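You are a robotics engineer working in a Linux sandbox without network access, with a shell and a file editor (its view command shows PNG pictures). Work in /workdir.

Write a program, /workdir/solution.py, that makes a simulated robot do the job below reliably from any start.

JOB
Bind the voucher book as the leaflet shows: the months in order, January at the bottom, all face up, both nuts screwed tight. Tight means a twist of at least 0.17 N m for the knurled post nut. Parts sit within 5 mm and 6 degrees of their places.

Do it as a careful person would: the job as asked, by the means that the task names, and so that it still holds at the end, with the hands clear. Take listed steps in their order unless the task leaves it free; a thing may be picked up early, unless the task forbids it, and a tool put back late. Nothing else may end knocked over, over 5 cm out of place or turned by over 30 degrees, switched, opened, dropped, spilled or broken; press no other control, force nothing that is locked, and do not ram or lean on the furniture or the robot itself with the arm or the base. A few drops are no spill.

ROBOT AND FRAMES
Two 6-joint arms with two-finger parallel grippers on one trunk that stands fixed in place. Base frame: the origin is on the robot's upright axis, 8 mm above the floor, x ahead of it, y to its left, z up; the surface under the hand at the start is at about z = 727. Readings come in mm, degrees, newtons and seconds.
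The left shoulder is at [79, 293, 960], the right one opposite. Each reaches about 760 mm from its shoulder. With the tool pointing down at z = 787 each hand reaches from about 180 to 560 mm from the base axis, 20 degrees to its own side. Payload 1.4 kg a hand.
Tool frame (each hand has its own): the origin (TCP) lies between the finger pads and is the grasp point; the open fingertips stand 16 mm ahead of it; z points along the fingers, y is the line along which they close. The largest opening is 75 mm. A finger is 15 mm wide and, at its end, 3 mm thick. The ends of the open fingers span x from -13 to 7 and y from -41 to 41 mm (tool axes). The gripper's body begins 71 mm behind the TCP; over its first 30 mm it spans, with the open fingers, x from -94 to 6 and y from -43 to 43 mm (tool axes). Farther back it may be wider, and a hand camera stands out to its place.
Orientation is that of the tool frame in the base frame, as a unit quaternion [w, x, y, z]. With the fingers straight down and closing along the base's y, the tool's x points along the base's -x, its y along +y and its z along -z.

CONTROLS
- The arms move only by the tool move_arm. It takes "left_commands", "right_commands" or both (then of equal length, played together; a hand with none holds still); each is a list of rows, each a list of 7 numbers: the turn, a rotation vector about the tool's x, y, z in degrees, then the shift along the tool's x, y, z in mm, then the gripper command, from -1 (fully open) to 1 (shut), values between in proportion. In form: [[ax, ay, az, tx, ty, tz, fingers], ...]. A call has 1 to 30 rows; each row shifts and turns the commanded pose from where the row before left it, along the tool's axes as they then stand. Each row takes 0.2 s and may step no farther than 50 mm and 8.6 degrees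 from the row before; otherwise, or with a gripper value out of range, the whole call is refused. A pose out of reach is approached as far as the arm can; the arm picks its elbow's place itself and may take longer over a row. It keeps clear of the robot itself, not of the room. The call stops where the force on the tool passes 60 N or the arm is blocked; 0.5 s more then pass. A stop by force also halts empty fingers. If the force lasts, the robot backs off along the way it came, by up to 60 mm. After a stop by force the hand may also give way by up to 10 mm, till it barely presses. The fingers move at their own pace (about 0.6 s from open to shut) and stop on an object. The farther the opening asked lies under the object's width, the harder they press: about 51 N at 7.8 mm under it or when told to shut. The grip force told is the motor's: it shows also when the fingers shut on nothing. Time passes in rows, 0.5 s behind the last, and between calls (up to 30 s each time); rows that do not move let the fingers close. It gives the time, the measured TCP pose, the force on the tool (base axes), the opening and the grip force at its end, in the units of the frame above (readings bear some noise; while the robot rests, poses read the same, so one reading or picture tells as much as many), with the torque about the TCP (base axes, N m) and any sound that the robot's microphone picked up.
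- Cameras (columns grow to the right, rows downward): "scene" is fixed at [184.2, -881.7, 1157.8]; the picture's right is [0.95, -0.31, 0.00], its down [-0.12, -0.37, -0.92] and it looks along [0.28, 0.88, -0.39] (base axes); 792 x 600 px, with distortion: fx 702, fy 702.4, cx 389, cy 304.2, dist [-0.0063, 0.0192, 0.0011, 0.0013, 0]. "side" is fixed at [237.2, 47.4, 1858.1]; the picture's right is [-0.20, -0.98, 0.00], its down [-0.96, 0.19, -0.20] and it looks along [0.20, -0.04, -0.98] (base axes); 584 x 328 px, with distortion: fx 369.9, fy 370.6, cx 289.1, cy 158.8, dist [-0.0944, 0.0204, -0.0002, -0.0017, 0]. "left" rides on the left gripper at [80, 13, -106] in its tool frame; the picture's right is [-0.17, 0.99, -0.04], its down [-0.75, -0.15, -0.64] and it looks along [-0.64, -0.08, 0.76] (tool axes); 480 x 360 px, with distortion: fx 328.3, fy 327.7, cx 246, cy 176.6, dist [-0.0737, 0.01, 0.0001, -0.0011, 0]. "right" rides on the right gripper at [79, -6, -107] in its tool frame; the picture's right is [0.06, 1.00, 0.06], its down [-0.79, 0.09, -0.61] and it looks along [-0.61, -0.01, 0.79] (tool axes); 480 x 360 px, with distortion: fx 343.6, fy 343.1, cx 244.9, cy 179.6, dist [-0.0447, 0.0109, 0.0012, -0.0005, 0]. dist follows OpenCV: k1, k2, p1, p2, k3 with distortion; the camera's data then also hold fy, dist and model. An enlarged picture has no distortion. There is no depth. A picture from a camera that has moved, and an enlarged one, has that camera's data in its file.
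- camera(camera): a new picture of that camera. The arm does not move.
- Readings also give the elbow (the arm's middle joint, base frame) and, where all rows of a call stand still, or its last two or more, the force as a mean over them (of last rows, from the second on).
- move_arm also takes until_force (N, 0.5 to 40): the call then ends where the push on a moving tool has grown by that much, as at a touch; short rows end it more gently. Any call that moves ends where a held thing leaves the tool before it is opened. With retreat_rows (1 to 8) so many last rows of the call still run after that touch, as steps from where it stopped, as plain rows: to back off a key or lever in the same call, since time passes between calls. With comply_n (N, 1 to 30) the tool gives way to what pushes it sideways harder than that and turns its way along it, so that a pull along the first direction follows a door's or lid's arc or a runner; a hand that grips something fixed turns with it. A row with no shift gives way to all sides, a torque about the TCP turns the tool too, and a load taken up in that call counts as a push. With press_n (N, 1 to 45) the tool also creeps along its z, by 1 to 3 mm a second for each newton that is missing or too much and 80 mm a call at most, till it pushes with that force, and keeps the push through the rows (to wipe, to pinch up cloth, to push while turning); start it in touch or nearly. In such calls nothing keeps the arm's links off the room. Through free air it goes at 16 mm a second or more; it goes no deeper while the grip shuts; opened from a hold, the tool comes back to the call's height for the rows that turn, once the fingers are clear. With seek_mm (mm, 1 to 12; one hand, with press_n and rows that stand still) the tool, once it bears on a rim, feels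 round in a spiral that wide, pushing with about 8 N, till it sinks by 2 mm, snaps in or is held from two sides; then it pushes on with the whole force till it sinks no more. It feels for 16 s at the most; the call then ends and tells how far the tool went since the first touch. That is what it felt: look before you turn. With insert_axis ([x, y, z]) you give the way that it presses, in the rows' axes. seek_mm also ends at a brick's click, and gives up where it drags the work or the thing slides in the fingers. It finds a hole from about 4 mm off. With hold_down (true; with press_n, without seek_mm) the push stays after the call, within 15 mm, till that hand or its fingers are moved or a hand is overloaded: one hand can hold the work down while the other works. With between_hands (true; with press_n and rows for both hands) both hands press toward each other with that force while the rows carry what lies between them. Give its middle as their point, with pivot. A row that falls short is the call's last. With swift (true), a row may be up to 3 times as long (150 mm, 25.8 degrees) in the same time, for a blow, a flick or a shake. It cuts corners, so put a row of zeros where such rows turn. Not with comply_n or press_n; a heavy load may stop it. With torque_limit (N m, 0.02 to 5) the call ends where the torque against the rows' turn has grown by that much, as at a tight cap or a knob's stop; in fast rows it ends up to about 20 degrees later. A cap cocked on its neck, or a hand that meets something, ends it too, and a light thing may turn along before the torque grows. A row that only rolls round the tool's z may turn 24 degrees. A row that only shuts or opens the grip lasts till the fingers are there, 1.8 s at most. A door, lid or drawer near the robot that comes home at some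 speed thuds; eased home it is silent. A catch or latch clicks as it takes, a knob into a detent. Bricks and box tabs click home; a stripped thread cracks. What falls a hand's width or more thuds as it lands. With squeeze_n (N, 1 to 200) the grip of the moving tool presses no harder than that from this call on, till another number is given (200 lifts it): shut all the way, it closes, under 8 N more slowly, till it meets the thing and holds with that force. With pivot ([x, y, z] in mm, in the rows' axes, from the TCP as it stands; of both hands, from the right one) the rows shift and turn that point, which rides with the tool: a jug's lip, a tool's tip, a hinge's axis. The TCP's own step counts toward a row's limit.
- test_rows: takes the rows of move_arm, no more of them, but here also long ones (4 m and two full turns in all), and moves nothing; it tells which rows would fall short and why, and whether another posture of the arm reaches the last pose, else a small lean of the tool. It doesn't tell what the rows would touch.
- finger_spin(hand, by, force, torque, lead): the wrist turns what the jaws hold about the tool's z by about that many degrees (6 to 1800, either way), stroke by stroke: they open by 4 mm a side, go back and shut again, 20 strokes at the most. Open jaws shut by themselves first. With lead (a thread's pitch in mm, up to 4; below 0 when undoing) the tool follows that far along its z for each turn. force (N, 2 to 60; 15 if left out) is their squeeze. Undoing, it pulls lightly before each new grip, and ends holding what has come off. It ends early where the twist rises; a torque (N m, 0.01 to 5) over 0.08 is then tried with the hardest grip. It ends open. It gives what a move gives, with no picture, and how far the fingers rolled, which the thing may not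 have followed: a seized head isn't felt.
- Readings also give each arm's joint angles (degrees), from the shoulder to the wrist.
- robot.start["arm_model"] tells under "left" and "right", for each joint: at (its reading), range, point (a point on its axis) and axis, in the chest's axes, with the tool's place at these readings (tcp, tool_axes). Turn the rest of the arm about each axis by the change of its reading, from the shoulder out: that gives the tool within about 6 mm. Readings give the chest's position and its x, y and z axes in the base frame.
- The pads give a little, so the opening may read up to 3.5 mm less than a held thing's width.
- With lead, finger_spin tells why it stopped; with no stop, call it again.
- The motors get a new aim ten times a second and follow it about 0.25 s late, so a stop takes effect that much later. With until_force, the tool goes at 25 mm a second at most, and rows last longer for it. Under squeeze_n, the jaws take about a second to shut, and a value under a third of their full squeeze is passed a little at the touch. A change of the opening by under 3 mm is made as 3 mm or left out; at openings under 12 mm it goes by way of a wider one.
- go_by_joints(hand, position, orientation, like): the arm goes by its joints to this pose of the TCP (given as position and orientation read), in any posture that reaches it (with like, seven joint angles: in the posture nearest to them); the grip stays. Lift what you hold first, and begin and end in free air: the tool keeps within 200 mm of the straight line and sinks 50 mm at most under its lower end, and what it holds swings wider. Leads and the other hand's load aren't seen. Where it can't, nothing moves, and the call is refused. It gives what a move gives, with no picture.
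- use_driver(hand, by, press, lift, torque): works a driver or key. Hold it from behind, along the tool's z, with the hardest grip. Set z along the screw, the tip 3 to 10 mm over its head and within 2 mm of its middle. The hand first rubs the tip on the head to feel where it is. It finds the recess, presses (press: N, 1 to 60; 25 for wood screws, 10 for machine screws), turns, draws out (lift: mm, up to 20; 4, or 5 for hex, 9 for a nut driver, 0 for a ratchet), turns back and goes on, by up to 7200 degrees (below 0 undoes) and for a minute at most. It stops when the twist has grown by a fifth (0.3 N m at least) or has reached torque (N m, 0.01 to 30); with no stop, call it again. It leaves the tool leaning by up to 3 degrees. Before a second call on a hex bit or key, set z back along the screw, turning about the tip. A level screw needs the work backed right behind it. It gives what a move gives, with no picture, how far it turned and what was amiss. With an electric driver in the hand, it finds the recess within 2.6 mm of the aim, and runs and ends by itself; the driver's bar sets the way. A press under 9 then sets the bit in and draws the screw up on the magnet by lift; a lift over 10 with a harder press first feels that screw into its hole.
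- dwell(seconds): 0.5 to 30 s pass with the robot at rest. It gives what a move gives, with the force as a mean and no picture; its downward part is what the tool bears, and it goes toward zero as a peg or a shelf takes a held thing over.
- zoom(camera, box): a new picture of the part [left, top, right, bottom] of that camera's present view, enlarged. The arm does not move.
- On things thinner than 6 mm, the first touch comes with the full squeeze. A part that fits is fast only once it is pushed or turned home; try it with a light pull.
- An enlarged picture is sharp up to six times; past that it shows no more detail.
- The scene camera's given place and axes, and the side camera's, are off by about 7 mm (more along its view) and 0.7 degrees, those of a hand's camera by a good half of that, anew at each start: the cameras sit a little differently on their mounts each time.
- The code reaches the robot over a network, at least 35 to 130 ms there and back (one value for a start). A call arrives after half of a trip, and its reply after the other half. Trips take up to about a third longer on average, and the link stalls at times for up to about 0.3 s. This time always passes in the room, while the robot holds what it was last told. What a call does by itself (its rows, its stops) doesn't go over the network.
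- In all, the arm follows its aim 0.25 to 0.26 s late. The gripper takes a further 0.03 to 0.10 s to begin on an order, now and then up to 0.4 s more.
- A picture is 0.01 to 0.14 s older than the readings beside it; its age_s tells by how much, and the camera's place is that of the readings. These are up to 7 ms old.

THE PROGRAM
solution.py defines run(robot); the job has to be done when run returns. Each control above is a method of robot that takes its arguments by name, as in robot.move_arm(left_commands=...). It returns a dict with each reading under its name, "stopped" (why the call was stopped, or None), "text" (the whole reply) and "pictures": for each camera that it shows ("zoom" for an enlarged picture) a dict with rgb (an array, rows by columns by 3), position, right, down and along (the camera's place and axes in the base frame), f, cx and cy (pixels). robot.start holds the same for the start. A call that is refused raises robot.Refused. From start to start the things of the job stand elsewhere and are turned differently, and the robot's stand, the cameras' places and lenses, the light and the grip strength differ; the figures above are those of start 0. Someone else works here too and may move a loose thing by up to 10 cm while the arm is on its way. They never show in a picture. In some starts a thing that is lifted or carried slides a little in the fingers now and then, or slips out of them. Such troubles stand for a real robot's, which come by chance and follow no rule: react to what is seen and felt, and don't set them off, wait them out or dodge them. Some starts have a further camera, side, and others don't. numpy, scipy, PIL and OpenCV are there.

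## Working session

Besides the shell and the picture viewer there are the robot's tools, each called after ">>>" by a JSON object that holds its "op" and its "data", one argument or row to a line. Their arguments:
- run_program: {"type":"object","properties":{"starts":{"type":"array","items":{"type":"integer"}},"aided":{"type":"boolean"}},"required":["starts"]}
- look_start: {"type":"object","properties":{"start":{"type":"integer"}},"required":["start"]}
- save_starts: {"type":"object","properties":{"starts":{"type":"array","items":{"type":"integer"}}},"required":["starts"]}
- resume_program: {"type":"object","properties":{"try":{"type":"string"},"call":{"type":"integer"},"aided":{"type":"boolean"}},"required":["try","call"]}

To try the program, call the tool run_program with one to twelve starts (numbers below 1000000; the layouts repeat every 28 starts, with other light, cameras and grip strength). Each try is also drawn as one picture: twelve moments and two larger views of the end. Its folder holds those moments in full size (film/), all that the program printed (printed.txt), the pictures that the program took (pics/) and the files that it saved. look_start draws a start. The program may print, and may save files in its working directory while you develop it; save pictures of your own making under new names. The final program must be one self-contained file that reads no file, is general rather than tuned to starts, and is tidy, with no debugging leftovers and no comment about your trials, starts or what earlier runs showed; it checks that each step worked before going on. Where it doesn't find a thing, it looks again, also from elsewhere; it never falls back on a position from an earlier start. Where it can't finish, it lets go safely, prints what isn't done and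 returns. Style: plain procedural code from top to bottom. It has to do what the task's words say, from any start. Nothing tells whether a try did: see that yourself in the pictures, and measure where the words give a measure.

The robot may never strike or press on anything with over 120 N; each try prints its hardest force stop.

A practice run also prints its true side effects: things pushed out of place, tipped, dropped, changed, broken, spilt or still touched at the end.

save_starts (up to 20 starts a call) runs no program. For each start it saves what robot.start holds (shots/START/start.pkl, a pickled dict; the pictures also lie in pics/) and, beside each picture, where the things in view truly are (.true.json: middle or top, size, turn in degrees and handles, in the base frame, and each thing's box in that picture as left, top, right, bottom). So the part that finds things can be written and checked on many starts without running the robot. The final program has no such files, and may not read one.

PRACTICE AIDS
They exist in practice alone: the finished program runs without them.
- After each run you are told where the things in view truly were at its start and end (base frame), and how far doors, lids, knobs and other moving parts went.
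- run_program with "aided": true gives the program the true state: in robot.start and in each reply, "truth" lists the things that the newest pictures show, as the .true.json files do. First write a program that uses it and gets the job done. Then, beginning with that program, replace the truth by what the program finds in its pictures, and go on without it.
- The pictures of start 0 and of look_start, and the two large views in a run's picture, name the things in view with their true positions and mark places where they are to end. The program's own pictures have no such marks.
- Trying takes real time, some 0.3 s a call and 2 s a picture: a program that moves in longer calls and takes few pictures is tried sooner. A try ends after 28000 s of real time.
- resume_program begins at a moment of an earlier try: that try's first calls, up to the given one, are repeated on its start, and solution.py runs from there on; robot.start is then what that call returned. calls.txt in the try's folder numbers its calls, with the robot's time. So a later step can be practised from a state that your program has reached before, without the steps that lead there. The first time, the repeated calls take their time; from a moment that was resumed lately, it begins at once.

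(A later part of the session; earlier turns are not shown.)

View /workdir/runs/002_start0/pics/001_zoom.png

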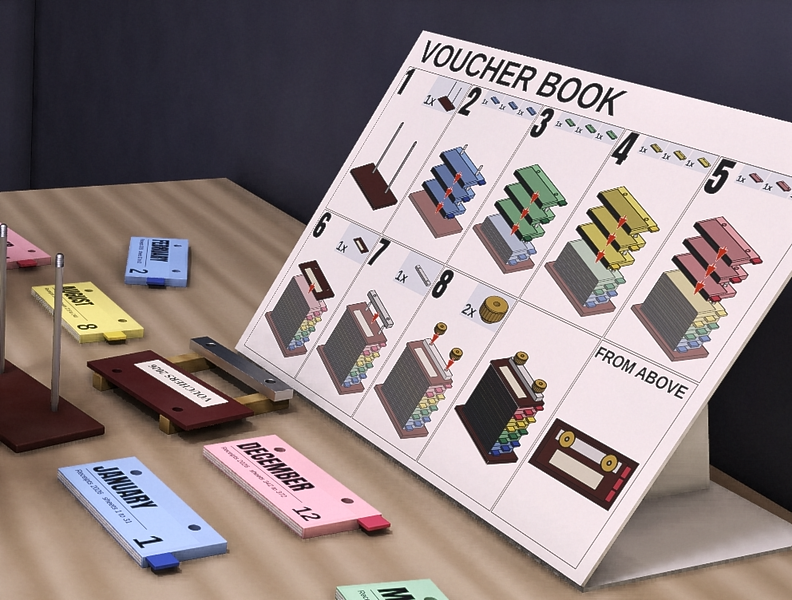

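View /workdir/runs/002_start0/pics/002_zoom.png

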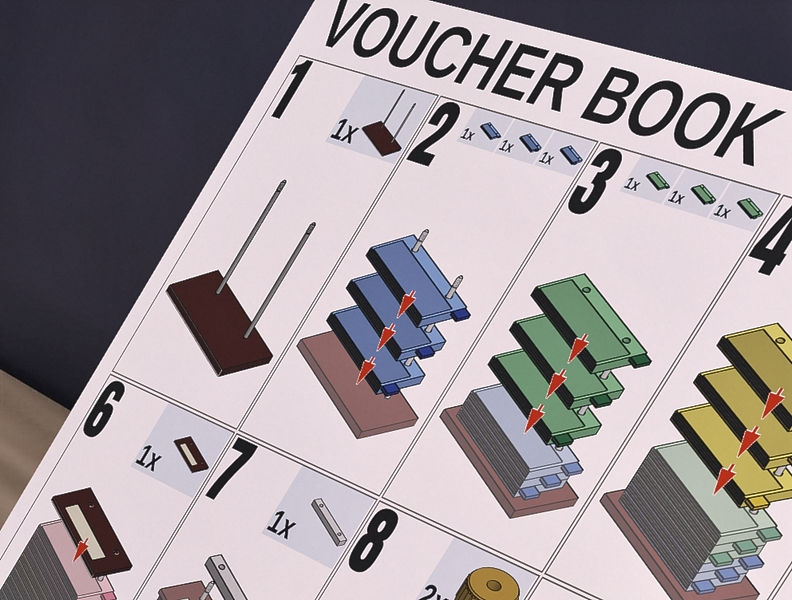

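View /workdir/runs/002_start0/pics/004_zoom.png

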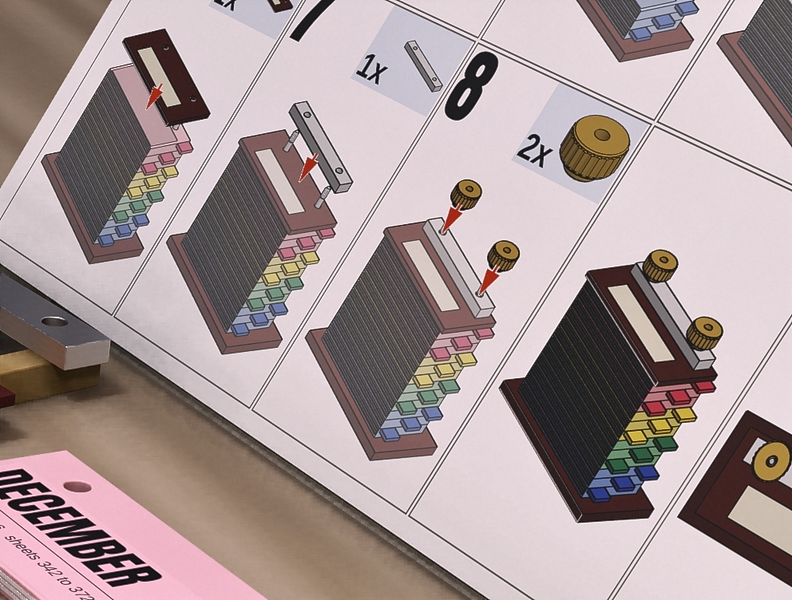

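View /workdir/runs/002_start0/pics/005_zoom.png

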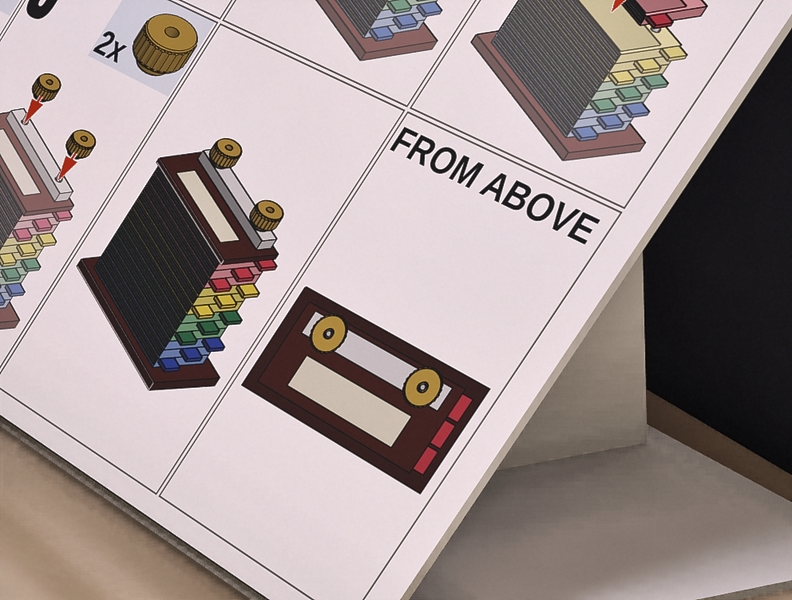

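View /workdir/runs/002_start0/pics/006_zoom.png

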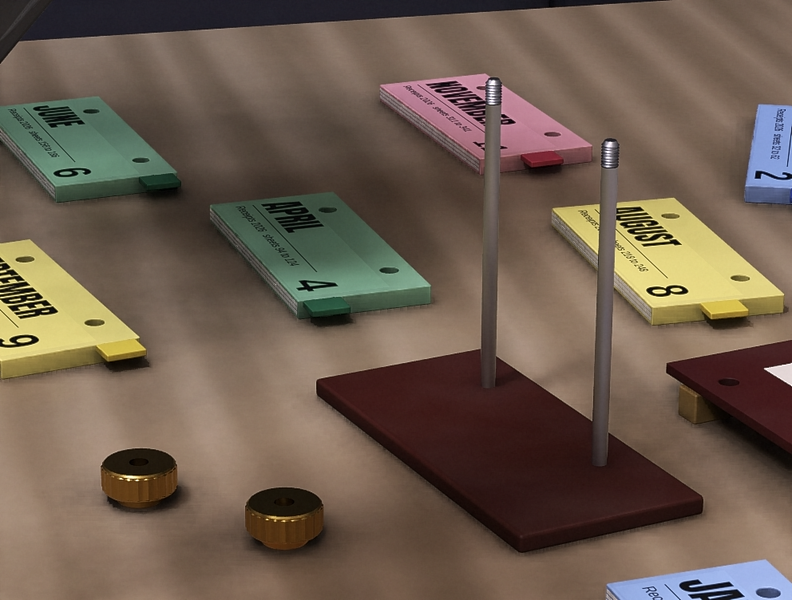

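View /workdir/runs/002_start0/pics/007_zoom.png

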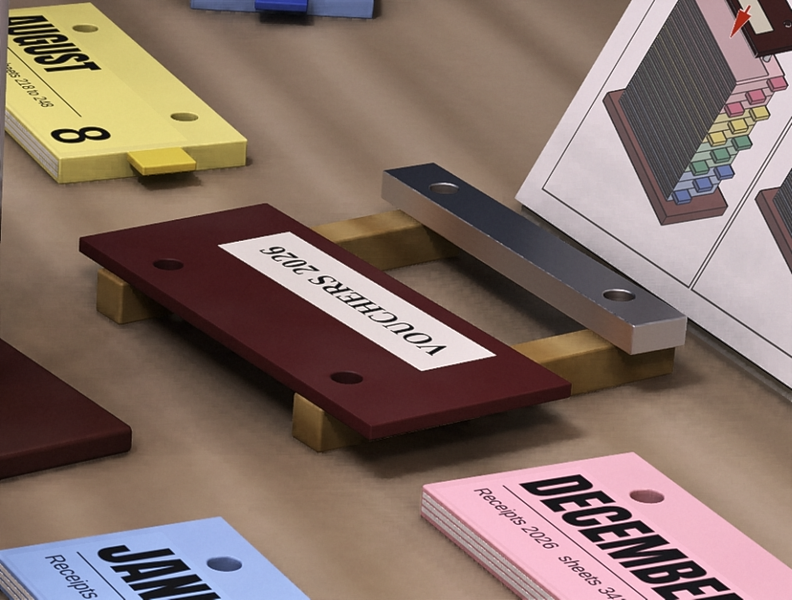

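View /workdir/runs/002_start0/pics/008_zoom.png

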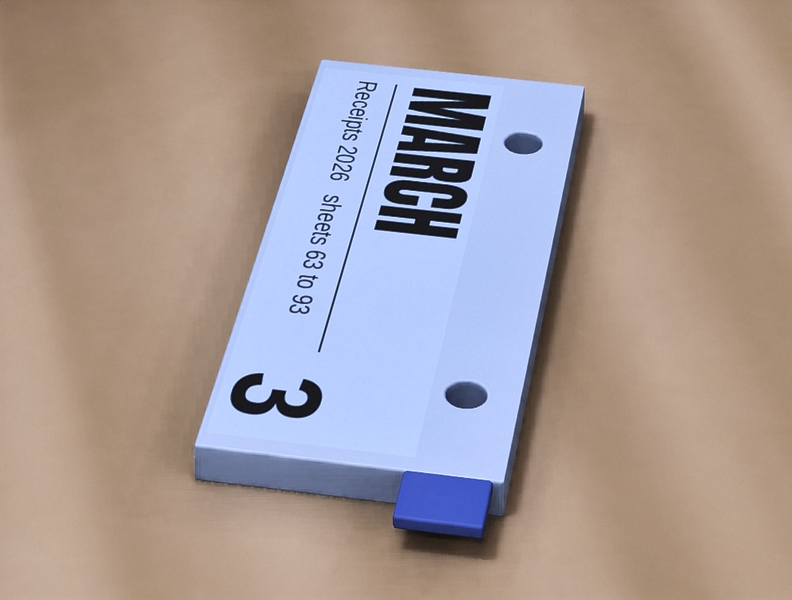

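View /workdir/runs/002_start0/pics/009_zoom.png

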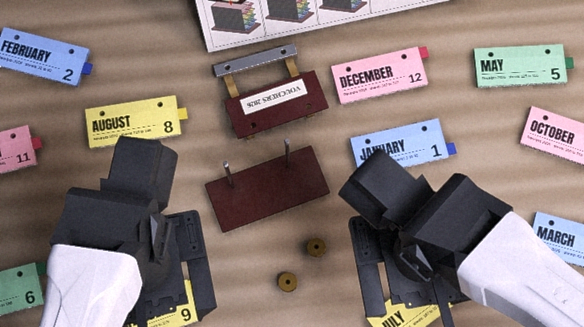

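```bash
cd /workdir; cat > t1.py <<'E'
import json,glob,pickle,numpy as np
from PIL import Image
for s in range(20):
    T={}
    for f in glob.glob(f'shots/{s}/pics/*.true.json'):
        for t in json.load(open(f))['things']:
            T[(t['name'],tuple(t['centre']))]=t
    st=pickle.load(open(f'shots/{s}/start.pkl','rb'))
    print(s,list(st['pictures']),st['left_position'],st['right_position'],st['chest position'])
    for k in ('scene','side'):
        if k in st['pictures']:
            p=st['pictures'][k];print('    ',k,p['position'],p['along'],p['f'],p['rgb'].shape,p.get('model'))
    print('   ',' '.join(f"{t['name'][:3]}({t['centre'][0]:.0f},{t['centre'][1]:.0f},{t['yaw']:.0f}{'' if not t['tilt'] else ' T%s'%t['tilt']})" for t in T.values() if 'bundle' in t['name']), {tuple(t['size']) for t in T.values() if 'bundle' in t['name']})
    print('   ',' '.join(f"{t['name'].split()[-1]}{t['centre']}{t['size']}{t['yaw']} T{t['tilt']}" for t in T.values() if 'bundle' not in t['name']).replace('.0',''))
E
python3 t1.py
```

```text
0 ['scene', 'right', 'left', 'side'] [356.0, 174.0, 944.9] [319.8, -97.3, 944.9] [-0.1, 0.1, 959.9]
     scene [ 184.2 -881.7 1157.8] [ 0.2822  0.8763 -0.3904] 702.0 (600, 792, 3) radial
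     side [ 237.2   47.4 1858.1] [ 0.1972 -0.04   -0.9795] 369.9 (328, 584, 3) radial
    jan(549,-152,-89) feb(784,309,-117) mar(374,-357,-118) apr(525,247,-89) may(635,-344,-99) jun(460,419,-87) jul(333,-126,-65) aug(661,198,-92) sep(392,225,-82) oct(515,-381,-122) nov(652,400,-86) dec(656,-147,-88) {(137.0, 56.0, 8.0)}
    back[532, 39, 789][155, 72, 124]-81 T0 cover[644, 3, 741][132, 58, 4]98 T0 bar[711, 19, 743][116, 16, 8]-85 T0 nut[400, 37, 734][25, 25, 14]-120 T0
1 ['scene', 'right', 'left', 'side'] [284.6, 176.2, 1006.0] [269.0, -448.7, 1004.7] [-0.0, 0.2, 960.0]
     scene [ 138.2  881.6 1340.9] [ 0.3583 -0.7753 -0.5201] 684.1 (600, 792, 3) radial
     side [ 101.   -68.9 2234.4] [ 0.2605  0.0611 -0.9635] 440.2 (328, 584, 3) radial
    jan(533,-154,-98) feb(728,327,-80) mar(355,-328,-104) apr(506,204,-95) may(681,-341,-92) jun(391,409,-82) jul(364,-155,-120) aug(635,264,-88) sep(387,150,-71) oct(537,-350,-118) nov(572,439,-96) dec(632,-151,-73) {(130.0, 53.0, 8.0)}
    back[502, 35, 793][147, 68, 117]-94 T0 cover[602, 45, 747][125, 55, 4]-97 T0 bar[663, 38, 749][110, 15, 8]-99 T0 nut[426, 35, 741][24, 24, 13]-114 T0
2 ['scene', 'right', 'left', 'side'] [248.3, 475.9, 959.9] [271.4, -446.7, 959.2] [-0.0, -0.0, 959.9]
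     scene [ -32.4 1240.7 1186.5] [ 0.4258 -0.8656 -0.2637] 810.2 (600, 792, 3) radial
     side [ 399.9  151.8 1897.5] [ 0.0433 -0.1336 -0.9901] 335.2 (328, 584, 3) radial
    jan(538,-152,-91) feb(673,382,-90) mar(413,-368,-120) apr(549,230,-97) may(660,-347,-127) jun(397,393,-103) jul(360,-107,-100) aug(656,219,-86) sep(397,217,-104) oct(528,-321,-94) nov(547,421,-61) dec(642,-164,-109) {(136.0, 56.0, 8.0)}
    back[509, 62, 805][154, 72, 123]-91 T0 cover[618, 17, 756][131, 58, 4]-116 T0 bar[683, 1, 758][116, 16, 8]-100 T0 nut[418, 30, 750][25, 25, 14]-75 T0
3 ['scene', 'right', 'left', 'side'] [295.0, 264.2, 980.0] [302.2, -387.2, 978.0] [0.0, -0.2, 959.9]
     scene [-128.6  958.6 1052. ] [ 0.5634 -0.7841 -0.2604] 665.0 (600, 792, 3) radial
     side [1.3000e+00 1.7410e+02 2.1957e+03] [ 0.2572 -0.066  -0.9641] 435.8 (328, 584, 3) radial
    jan(553,-8,-65) feb(525,536,-76) mar(428,-203,-92) apr(395,336,-78) may(739,-163,-62) jun(288,509,-62) jul(406,1,-75) aug(534,357,-90) sep(259,232,-63) oct(573,-225,-108) nov(386,540,-82) dec(655,20,-88) {(133.0, 54.0, 8.0)}
    back[466, 157, 789][151, 70, 120]-87 T0 cover[564, 188, 742][128, 56, 4]78 T0 bar[623, 171, 744][113, 16, 8]-102 T0 nut[399, 149, 735][24, 24, 14]-66 T0
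4 ['scene', 'right', 'left', 'side'] [309.1, 242.7, 1012.2] [291.1, -412.7, 1010.5] [0.2, -0.3, 960.0]
     scene [ 172.8 1034.9 1093.8] [ 0.3488 -0.9061 -0.2394] 704.2 (600, 792, 3) radial
     side [ 712.8  108.  1916.3] [-0.2546 -0.0576 -0.9653] 332.1 (328, 584, 3) radial
    jan(549,-80,-85) feb(705,427,-109) mar(355,-225,-52) apr(517,306,-85) may(667,-248,-87) jun(368,431,-82) jul(463,-100,-76) aug(609,296,-82) sep(401,282,-85) oct(553,-268,-102) nov(473,478,-87) dec(649,-86,-73) {(127.0, 52.0, 7.0)}
    back[481, 113, 799][144, 67, 115]-87 T0 cover[604, 118, 756][122, 54, 4]-90 T0 bar[646, 166, 758][108, 15, 7]-79 T0 nut[390, 95, 748][23, 23, 13]-108 T0
5 ['scene', 'right', 'left', 'side'] [301.3, 256.5, 959.4] [308.6, -373.0, 982.3] [-0.1, 0.0, 960.1]
     scene [ -88.3  984.7 1203.7] [ 0.5259 -0.7522 -0.3971] 728.6 (600, 792, 3) radial
     side [ 191.2   99.4 1904.4] [ 0.1801 -0.0133 -0.9836] 370.9 (328, 584, 3) radial
    jan(557,25,-74) feb(509,590,-74) mar(484,-212,-92) apr(480,417,-75) may(731,-124,-61) jun(313,536,-84) jul(380,-21,-61) aug(582,366,-77) sep(292,307,-44) oct(618,-162,-99) nov(414,587,-76) dec(654,29,-72) {(135.0, 55.0, 8.0)}
    back[467, 197, 803][152, 71, 122]-85 T0 cover[601, 174, 755][130, 57, 4]-77 T0 bar[657, 196, 757][114, 16, 8]-70 T0 nut[369, 211, 749][25, 25, 14]-88 T0
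6 ['scene', 'right', 'left', 'side'] [262.0, 457.1, 1000.1] [346.1, -188.8, 953.4] [-0.2, -0.0, 960.0]
     scene [ 434.2  925.7 1146.8] [ 0.1861 -0.9165 -0.3542] 778.5 (600, 792, 3) radial
     side [  -9.2  164.8 2145.2] [ 0.3384 -0.1127 -0.9342] 414.7 (328, 584, 3) radial
    jan(527,-197,-97) feb(793,213,-130) mar(295,-359,-73) apr(565,158,-97) may(536,-427,-102) jun(441,349,-87) jul(347,-181,-94) aug(667,170,-97) sep(423,175,-99) oct(423,-394,-114) nov(668,340,-89) dec(617,-222,-90) {(142.0, 58.0, 8.0)}
    back[500, -22, 799][161, 75, 129]-89 T0 cover[639, -16, 748][137, 60, 4]-107 T0 bar[704, -38, 750][120, 17, 8]-110 T0 nut[419, 52, 742][26, 26, 15]-91 T0
7 ['scene', 'right', 'left', 'side'] [290.9, 165.7, 1000.7] [355.5, -486.3, 948.2] [0.2, 0.2, 960.1]
     scene [-126.4 1206.4 1245.5] [ 0.4721 -0.8214 -0.3201] 818.3 (600, 792, 3) radial
     side [  70.2  155.8 2208.5] [ 0.2692 -0.1118 -0.9566] 423.0 (328, 584, 3) radial
    jan(569,-100,-85) feb(709,413,-69) mar(420,-309,-111) apr(536,267,-83) may(682,-269,-57) jun(379,456,-62) jul(427,-116,-73) aug(623,295,-83) sep(399,272,-93) oct(577,-302,-81) nov(536,465,-91) dec(681,-89,-84) {(134.0, 55.0, 8.0)}
    back[535, 57, 791][152, 71, 122]-82 T0 cover[632, 103, 744][130, 57, 4]90 T0 bar[710, 83, 740][114, 16, 8]100 T6 nut[397, 13, 737][25, 25, 14]-75 T0
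8 ['scene', 'right', 'left', 'side'] [293.8, 159.1, 990.5] [307.6, -130.5, 959.1] [-0.0, 0.1, 960.1]
     scene [  24.3  903.4 1283.1] [ 0.5141 -0.726  -0.4568] 818.3 (600, 792, 3) radial
     side [ 242.2  204.2 1920.3] [ 0.1995 -0.1298 -0.9713] 414.6 (328, 584, 3) radial
    jan(526,-161,-91) feb(738,377,-65) mar(307,-323,-62) apr(519,211,-92) may(638,-341,-65) jun(359,398,-95) jul(388,-159,-85) aug(650,213,-103) sep(387,219,-107) oct(480,-373,-97) nov(514,419,-74) dec(637,-141,-96) {(143.0, 59.0, 8.0)}
    back[483, 30, 806][162, 75, 130]-86 T0 cover[589, 22, 754][138, 61, 4]87 T0 bar[654, 20, 756][121, 17, 8]-96 T0 nut[374, 21, 748][26, 26, 15]-88 T0
9 ['scene', 'right', 'left', 'side'] [310.0, 245.4, 954.5] [294.7, -408.1, 954.5] [0.1, 0.2, 960.1]
     scene [-154.9  814.6 1155.9] [ 0.6645 -0.661  -0.3488] 657.5 (600, 792, 3) radial
     side [ 241.  -131.2 1872.8] [ 0.1851  0.1664 -0.9685] 349.1 (328, 584, 3) radial
    jan(585,-68,-87) feb(664,489,-91) mar(471,-252,-80) apr(535,290,-97) may(748,-226,-65) jun(315,420,-83) jul(411,-61,-113) aug(661,303,-89) sep(431,294,-92) oct(618,-271,-69) nov(445,466,-81) dec(684,-57,-81) {(133.0, 54.0, 8.0)}
    back[514, 120, 797][151, 70, 120]-69 T0 cover[623, 115, 751][128, 56, 4]120 T0 bar[676, 158, 753][113, 16, 8]114 T0 nut[409, 189, 744][24, 24, 14]-109 T0
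10 ['scene', 'right', 'left', 'side'] [349.6, 181.7, 946.3] [321.0, -90.7, 946.2] [0.1, 0.1, 960.0]
     scene [ -63.3  908.2 1217.3] [ 0.5303 -0.7468 -0.4013] 652.4 (600, 792, 3) radial
     side [ -11.2  164.1 2202.3] [ 0.3262 -0.0543 -0.9437] 440.2 (328, 584, 3) radial
    jan(552,-117,-83) feb(673,467,-106) mar(386,-296,-60) apr(521,298,-92) may(697,-277,-93) jun(399,452,-85) jul(417,-112,-63) aug(642,262,-92) sep(381,181,-54) oct(571,-324,-118) nov(550,473,-105) dec(657,-86,-69) {(137.0, 56.0, 8.0)}
    back[511, 96, 790][154, 72, 124]-88 T0 cover[610, 90, 741][132, 58, 4]91 T0 bar[676, 85, 743][116, 16, 8]77 T0 nut[380, 88, 735][25, 25, 14]-111 T0
11 ['scene', 'right', 'left', 'side'] [341.5, 196.8, 954.3] [316.4, -106.6, 954.7] [0.0, 0.0, 959.9]
     scene [-128.9 1213.5 1348.9] [ 0.4343 -0.8141 -0.3855] 834.8 (600, 792, 3) radial
     side [ 110.8  173.8 2223.9] [ 0.2107 -0.0636 -0.9755] 423.0 (328, 584, 3) radial
    jan(544,-119,-91) feb(642,425,-84) mar(395,-323,-91) apr(501,277,-113) may(686,-285,-86) jun(334,418,-122) jul(371,-107,-73) aug(633,264,-92) sep(312,151,-92) oct(568,-315,-97) nov(526,439,-91) dec(649,-121,-74) {(137.0, 56.0, 8.0)}
    back[519, 93, 798][155, 72, 124]-83 T0 cover[635, 85, 750][132, 58, 4]83 T0 bar[693, 78, 752][116, 16, 8]82 T0 nut[361, 19, 743][25, 25, 14]-129 T0
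12 ['scene', 'right', 'left', 'side'] [340.6, 201.5, 944.9] [309.7, -123.8, 992.4] [0.2, 0.0, 959.9]
     scene [  75.4 -824.9 1208.5] [ 0.4465  0.7874 -0.4249] 766.7 (600, 792, 3) radial
     side [ 794.3    5.8 2212.8] [-0.2252  0.0288 -0.9739] 431.5 (328, 584, 3) radial
    jan(539,-162,-92) feb(721,389,-75) mar(415,-332,-94) apr(561,212,-93) may(692,-352,-92) jun(357,276,-125) jul(419,-154,-93) aug(665,219,-102) sep(471,218,-93) oct(531,-332,-95) nov(533,410,-88) dec(630,-168,-92) {(148.0, 60.0, 9.0)}
    back[511, 22, 793][167, 78, 134]-95 T0 cover[624, 30, 740][142, 63, 4]-79 T0 bar[686, 42, 742][125, 17, 9]-77 T0 nut[386, 90, 734][27, 27, 15]-103 T0
13 ['scene', 'right', 'left', 'side'] [279.3, 182.2, 1024.5] [321.0, -92.4, 943.5] [0.1, 0.0, 960.1]
     scene [  82.1 1244.8 1366.1] [ 0.3528 -0.8434 -0.4052] 834.8 (600, 792, 3) radial
     side [ 238.2  -31.  1873.3] [ 0.2715  0.0422 -0.9615] 440.2 (328, 584, 3) radial
    jan(538,-156,-91) feb(679,405,-81) mar(384,-332,-82) apr(554,205,-97) may(662,-354,-115) jun(457,394,-106) jul(386,-123,-85) aug(665,213,-90) sep(450,224,-94) oct(541,-361,-109) nov(572,424,-95) dec(639,-165,-103) {(142.0, 58.0, 8.0)}
    back[500, 39, 789][160, 74, 128]-99 T0 cover[629, 31, 739][137, 60, 4]72 T0 bar[698, 22, 741][120, 17, 8]-98 T0 nut[439, 107, 732][26, 26, 14]-80 T0
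14 ['scene', 'right', 'left', 'side'] [321.7, 229.6, 1004.7] [266.7, -61.6, 1004.9] [-0.0, -0.0, 960.2]
     scene [ -65.5  966.8 1140.6] [ 0.5478 -0.7761 -0.3123] 674.4 (600, 792, 3) radial
     side [ 443.9  194.2 1954.1] [ 0.0487 -0.059  -0.9971] 359.5 (328, 584, 3) radial
    jan(582,-71,-85) feb(676,498,-76) mar(407,-272,-48) apr(532,301,-83) may(712,-253,-100) jun(319,451,-108) jul(379,-77,-114) aug(627,321,-87) sep(422,288,-104) oct(612,-277,-82) nov(520,516,-95) dec(674,-92,-82) {(131.0, 53.0, 8.0)}
    back[519, 96, 790][148, 69, 118]-86 T0 cover[607, 149, 744][126, 55, 4]103 T0 bar[677, 156, 746][111, 15, 8]-82 T0 nut[415, 109, 738][24, 24, 13]-73 T0
15 ['scene', 'right', 'left', 'side'] [271.5, 287.2, 960.3] [308.1, -370.7, 959.2] [0.1, -0.1, 959.9]
     scene [-300.9 1221.5 1373.3] [ 0.5513 -0.7313 -0.4015] 834.8 (600, 792, 3) radial
     side [  86.   107.  2255.8] [ 0.2183 -0.0054 -0.9759] 431.5 (328, 584, 3) radial
    jan(560,6,-78) feb(558,583,-75) mar(453,-187,-112) apr(437,371,-72) may(749,-106,-82) jun(284,515,-64) jul(390,52,-108) aug(579,391,-93) sep(296,283,-68) oct(604,-157,-80) nov(428,552,-71) dec(644,40,-80) {(137.0, 56.0, 8.0)}
    back[487, 206, 804][154, 72, 124]-84 T0 cover[594, 229, 756][132, 58, 4]99 T0 bar[657, 239, 758][116, 16, 8]-81 T0 nut[384, 227, 749][25, 25, 14]-55 T0
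16 ['scene', 'right', 'left', 'side'] [321.9, 88.3, 948.2] [290.2, -165.4, 990.7] [-0.1, 0.0, 960.2]
     scene [ 349.8  884.  1104.8] [ 0.1555 -0.9404 -0.3024] 694.1 (600, 792, 3) radial
     side [ 513.4 -296.2 1860. ] [-0.0188  0.155  -0.9877] 310.1 (328, 584, 3) radial
    jan(481,-271,-100) feb(784,162,-100) mar(257,-397,-96) apr(572,98,-116) may(538,-490,-111) jun(404,309,-73) jul(339,-236,-91) aug(670,80,-104) sep(401,111,-109) oct(365,-449,-125) nov(542,287,-105) dec(616,-239,-113) {(133.0, 55.0, 8.0)}
    back[516, -92, 791][151, 70, 121]-94 T0 cover[614, -65, 744][129, 57, 4]-102 T0 bar[681, -68, 746][113, 16, 8]-95 T0 nut[449, -73, 737][24, 24, 14]-125 T0
17 ['scene', 'right', 'left', 'side'] [314.6, 112.7, 963.1] [296.6, -152.9, 1028.3] [-0.3, 0.0, 960.0]
     scene [ -298.4 -1199.4  1280.4] [ 0.5264  0.7871 -0.3216] 818.3 (600, 792, 3) radial
     side [  79.2  -68.4 2266.7] [ 0.2114 -0.014  -0.9773] 440.2 (328, 584, 3) radial
    jan(501,-268,-105) feb(737,259,-106) mar(262,-251,-124) apr(533,110,-115) may(571,-492,-113) jun(505,300,-104) jul(376,-254,-107) aug(647,82,-84) sep(363,54,-82) oct(383,-463,-106) nov(597,276,-101) dec(607,-288,-110) {(145.0, 59.0, 8.0)}
    back[510, -82, 810][164, 76, 131]-113 T0 cover[602, -90, 758][139, 61, 4]-111 T0 bar[667, -117, 760][122, 17, 8]-111 T0 nut[371, -55, 752][26, 26, 15]-61 T0
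18 ['scene', 'right', 'left', 'side'] [290.1, 164.4, 1002.6] [348.9, -498.4, 949.6] [0.0, 0.0, 960.0]
     scene [ -47.3  887.7 1238.9] [ 0.5029 -0.763  -0.4061] 646.5 (600, 792, 3) radial
     side [ -28.4 -104.6 2240.7] [ 0.3011  0.076  -0.9506] 431.5 (328, 584, 3) radial
    jan(549,-156,-90) feb(691,407,-112) mar(340,-207,-95) apr(540,219,-90) may(588,-345,-80) jun(410,417,-115) jul(451,-171,-84) aug(651,197,-89) sep(421,169,-82) oct(473,-343,-78) nov(551,417,-85) dec(654,-157,-84) {(143.0, 59.0, 8.0)}
    back[517, 27, 795][162, 75, 130]-89 T0 cover[617, 24, 744][138, 61, 4]-90 T0 bar[686, 38, 746][121, 17, 8]102 T0 nut[403, 38, 738][26, 26, 15]-91 T0
19 ['scene', 'right', 'left', 'side'] [267.9, 57.7, 999.3] [304.6, -250.2, 999.5] [0.1, 0.1, 960.0]
     scene [-150.5 -845.5 1272.3] [ 0.54    0.6924 -0.4785] 776.3 (600, 792, 3) radial
     side [ 301.9  297.5 1865.3] [ 0.0885 -0.3231 -0.9422] 408.6 (328, 584, 3) radial
    jan(483,-288,-105) feb(774,194,-99) mar(253,-404,-89) apr(504,104,-98) may(530,-468,-120) jun(416,242,-112) jul(355,-252,-87) aug(673,44,-126) sep(393,45,-102) oct(424,-442,-125) nov(588,243,-132) dec(582,-285,-113) {(131.0, 54.0, 8.0)}
    back[503, -109, 785][148, 69, 119]-105 T0 cover[611, -102, 739][126, 56, 4]-115 T0 bar[676, -130, 741][111, 15, 8]-112 T0 nut[419, -76, 732][24, 24, 13]-68 T0
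```

```bash
cd /workdir; mkdir -p v; cat > mont.py <<'E'
import sys
from PIL import Image, ImageDraw
def mont(files,out,cols,w):
    ims=[Image.open(f).convert('RGB') if isinstance(f,str) else Image.fromarray(f) for f in files]
    h=max(int(i.height*w/i.width) for i in ims)
    rows=(len(ims)+cols-1)//cols
    M=Image.new('RGB',(cols*w,rows*h))
    for k,i in enumerate(ims):
        j=i.resize((w,int(i.height*w/i.width)),Image.LANCZOS)
        if isinstance(files[k],str):
            ImageDraw.Draw(j).text((2,2),files[k].replace('runs/','').replace('shots/','').replace('pics/','')[:-4],fill=(255,0,0))
        M.paste(j,((k%cols)*w,(k//cols)*h))
    M.save(out)
if __name__=='__main__':
    mont(sys.argv[4:],sys.argv[1],int(sys.argv[2]),int(sys.argv[3]))
E
python3 mont.py v/a.jpg 4 480 $(for i in $(seq 0 19); do echo shots/$i/pics/000_scene.png; done)
```

```text
(no output)
```

View /workdir/v/a.jpg

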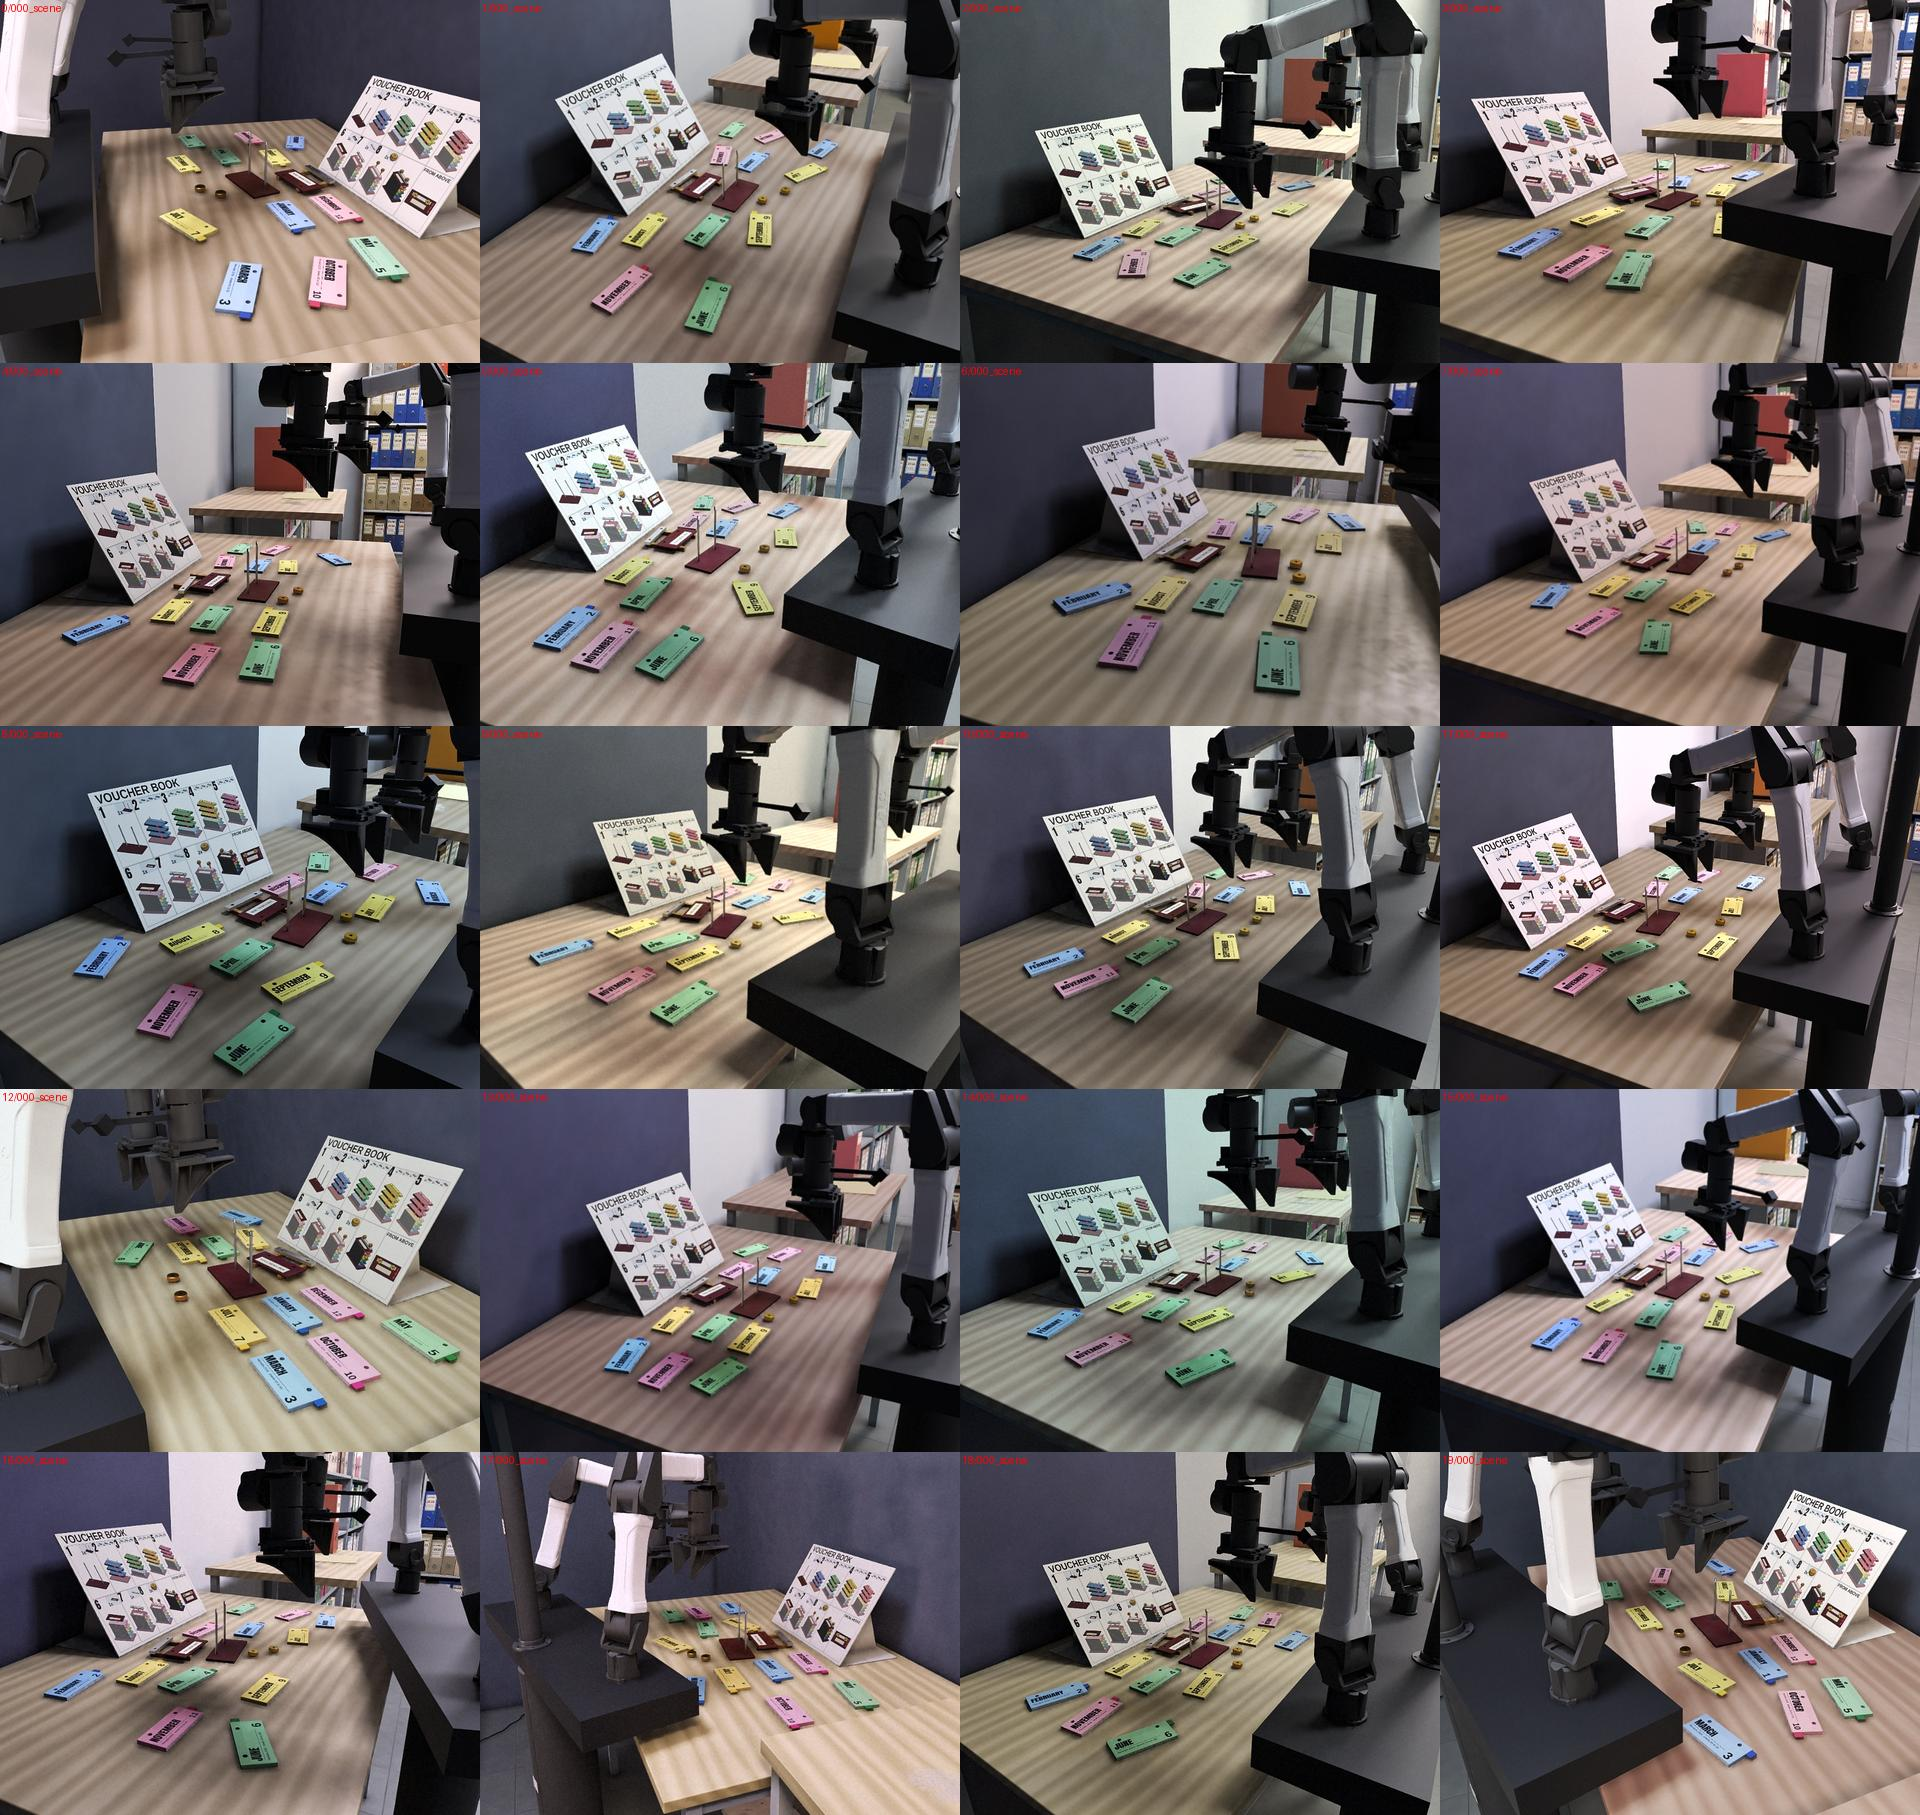

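```bash
cd /workdir; python3 mont.py v/a.jpg 4 480 $(for i in $(seq 0 19); do echo shots/$i/pics/000_side.png; done); python3 mont.py v/b.jpg 4 480 $(for i in $(seq 0 5); do echo shots/$i/pics/000_left.png shots/$i/pics/000_right.png; done)
```

```text
(no output)
```

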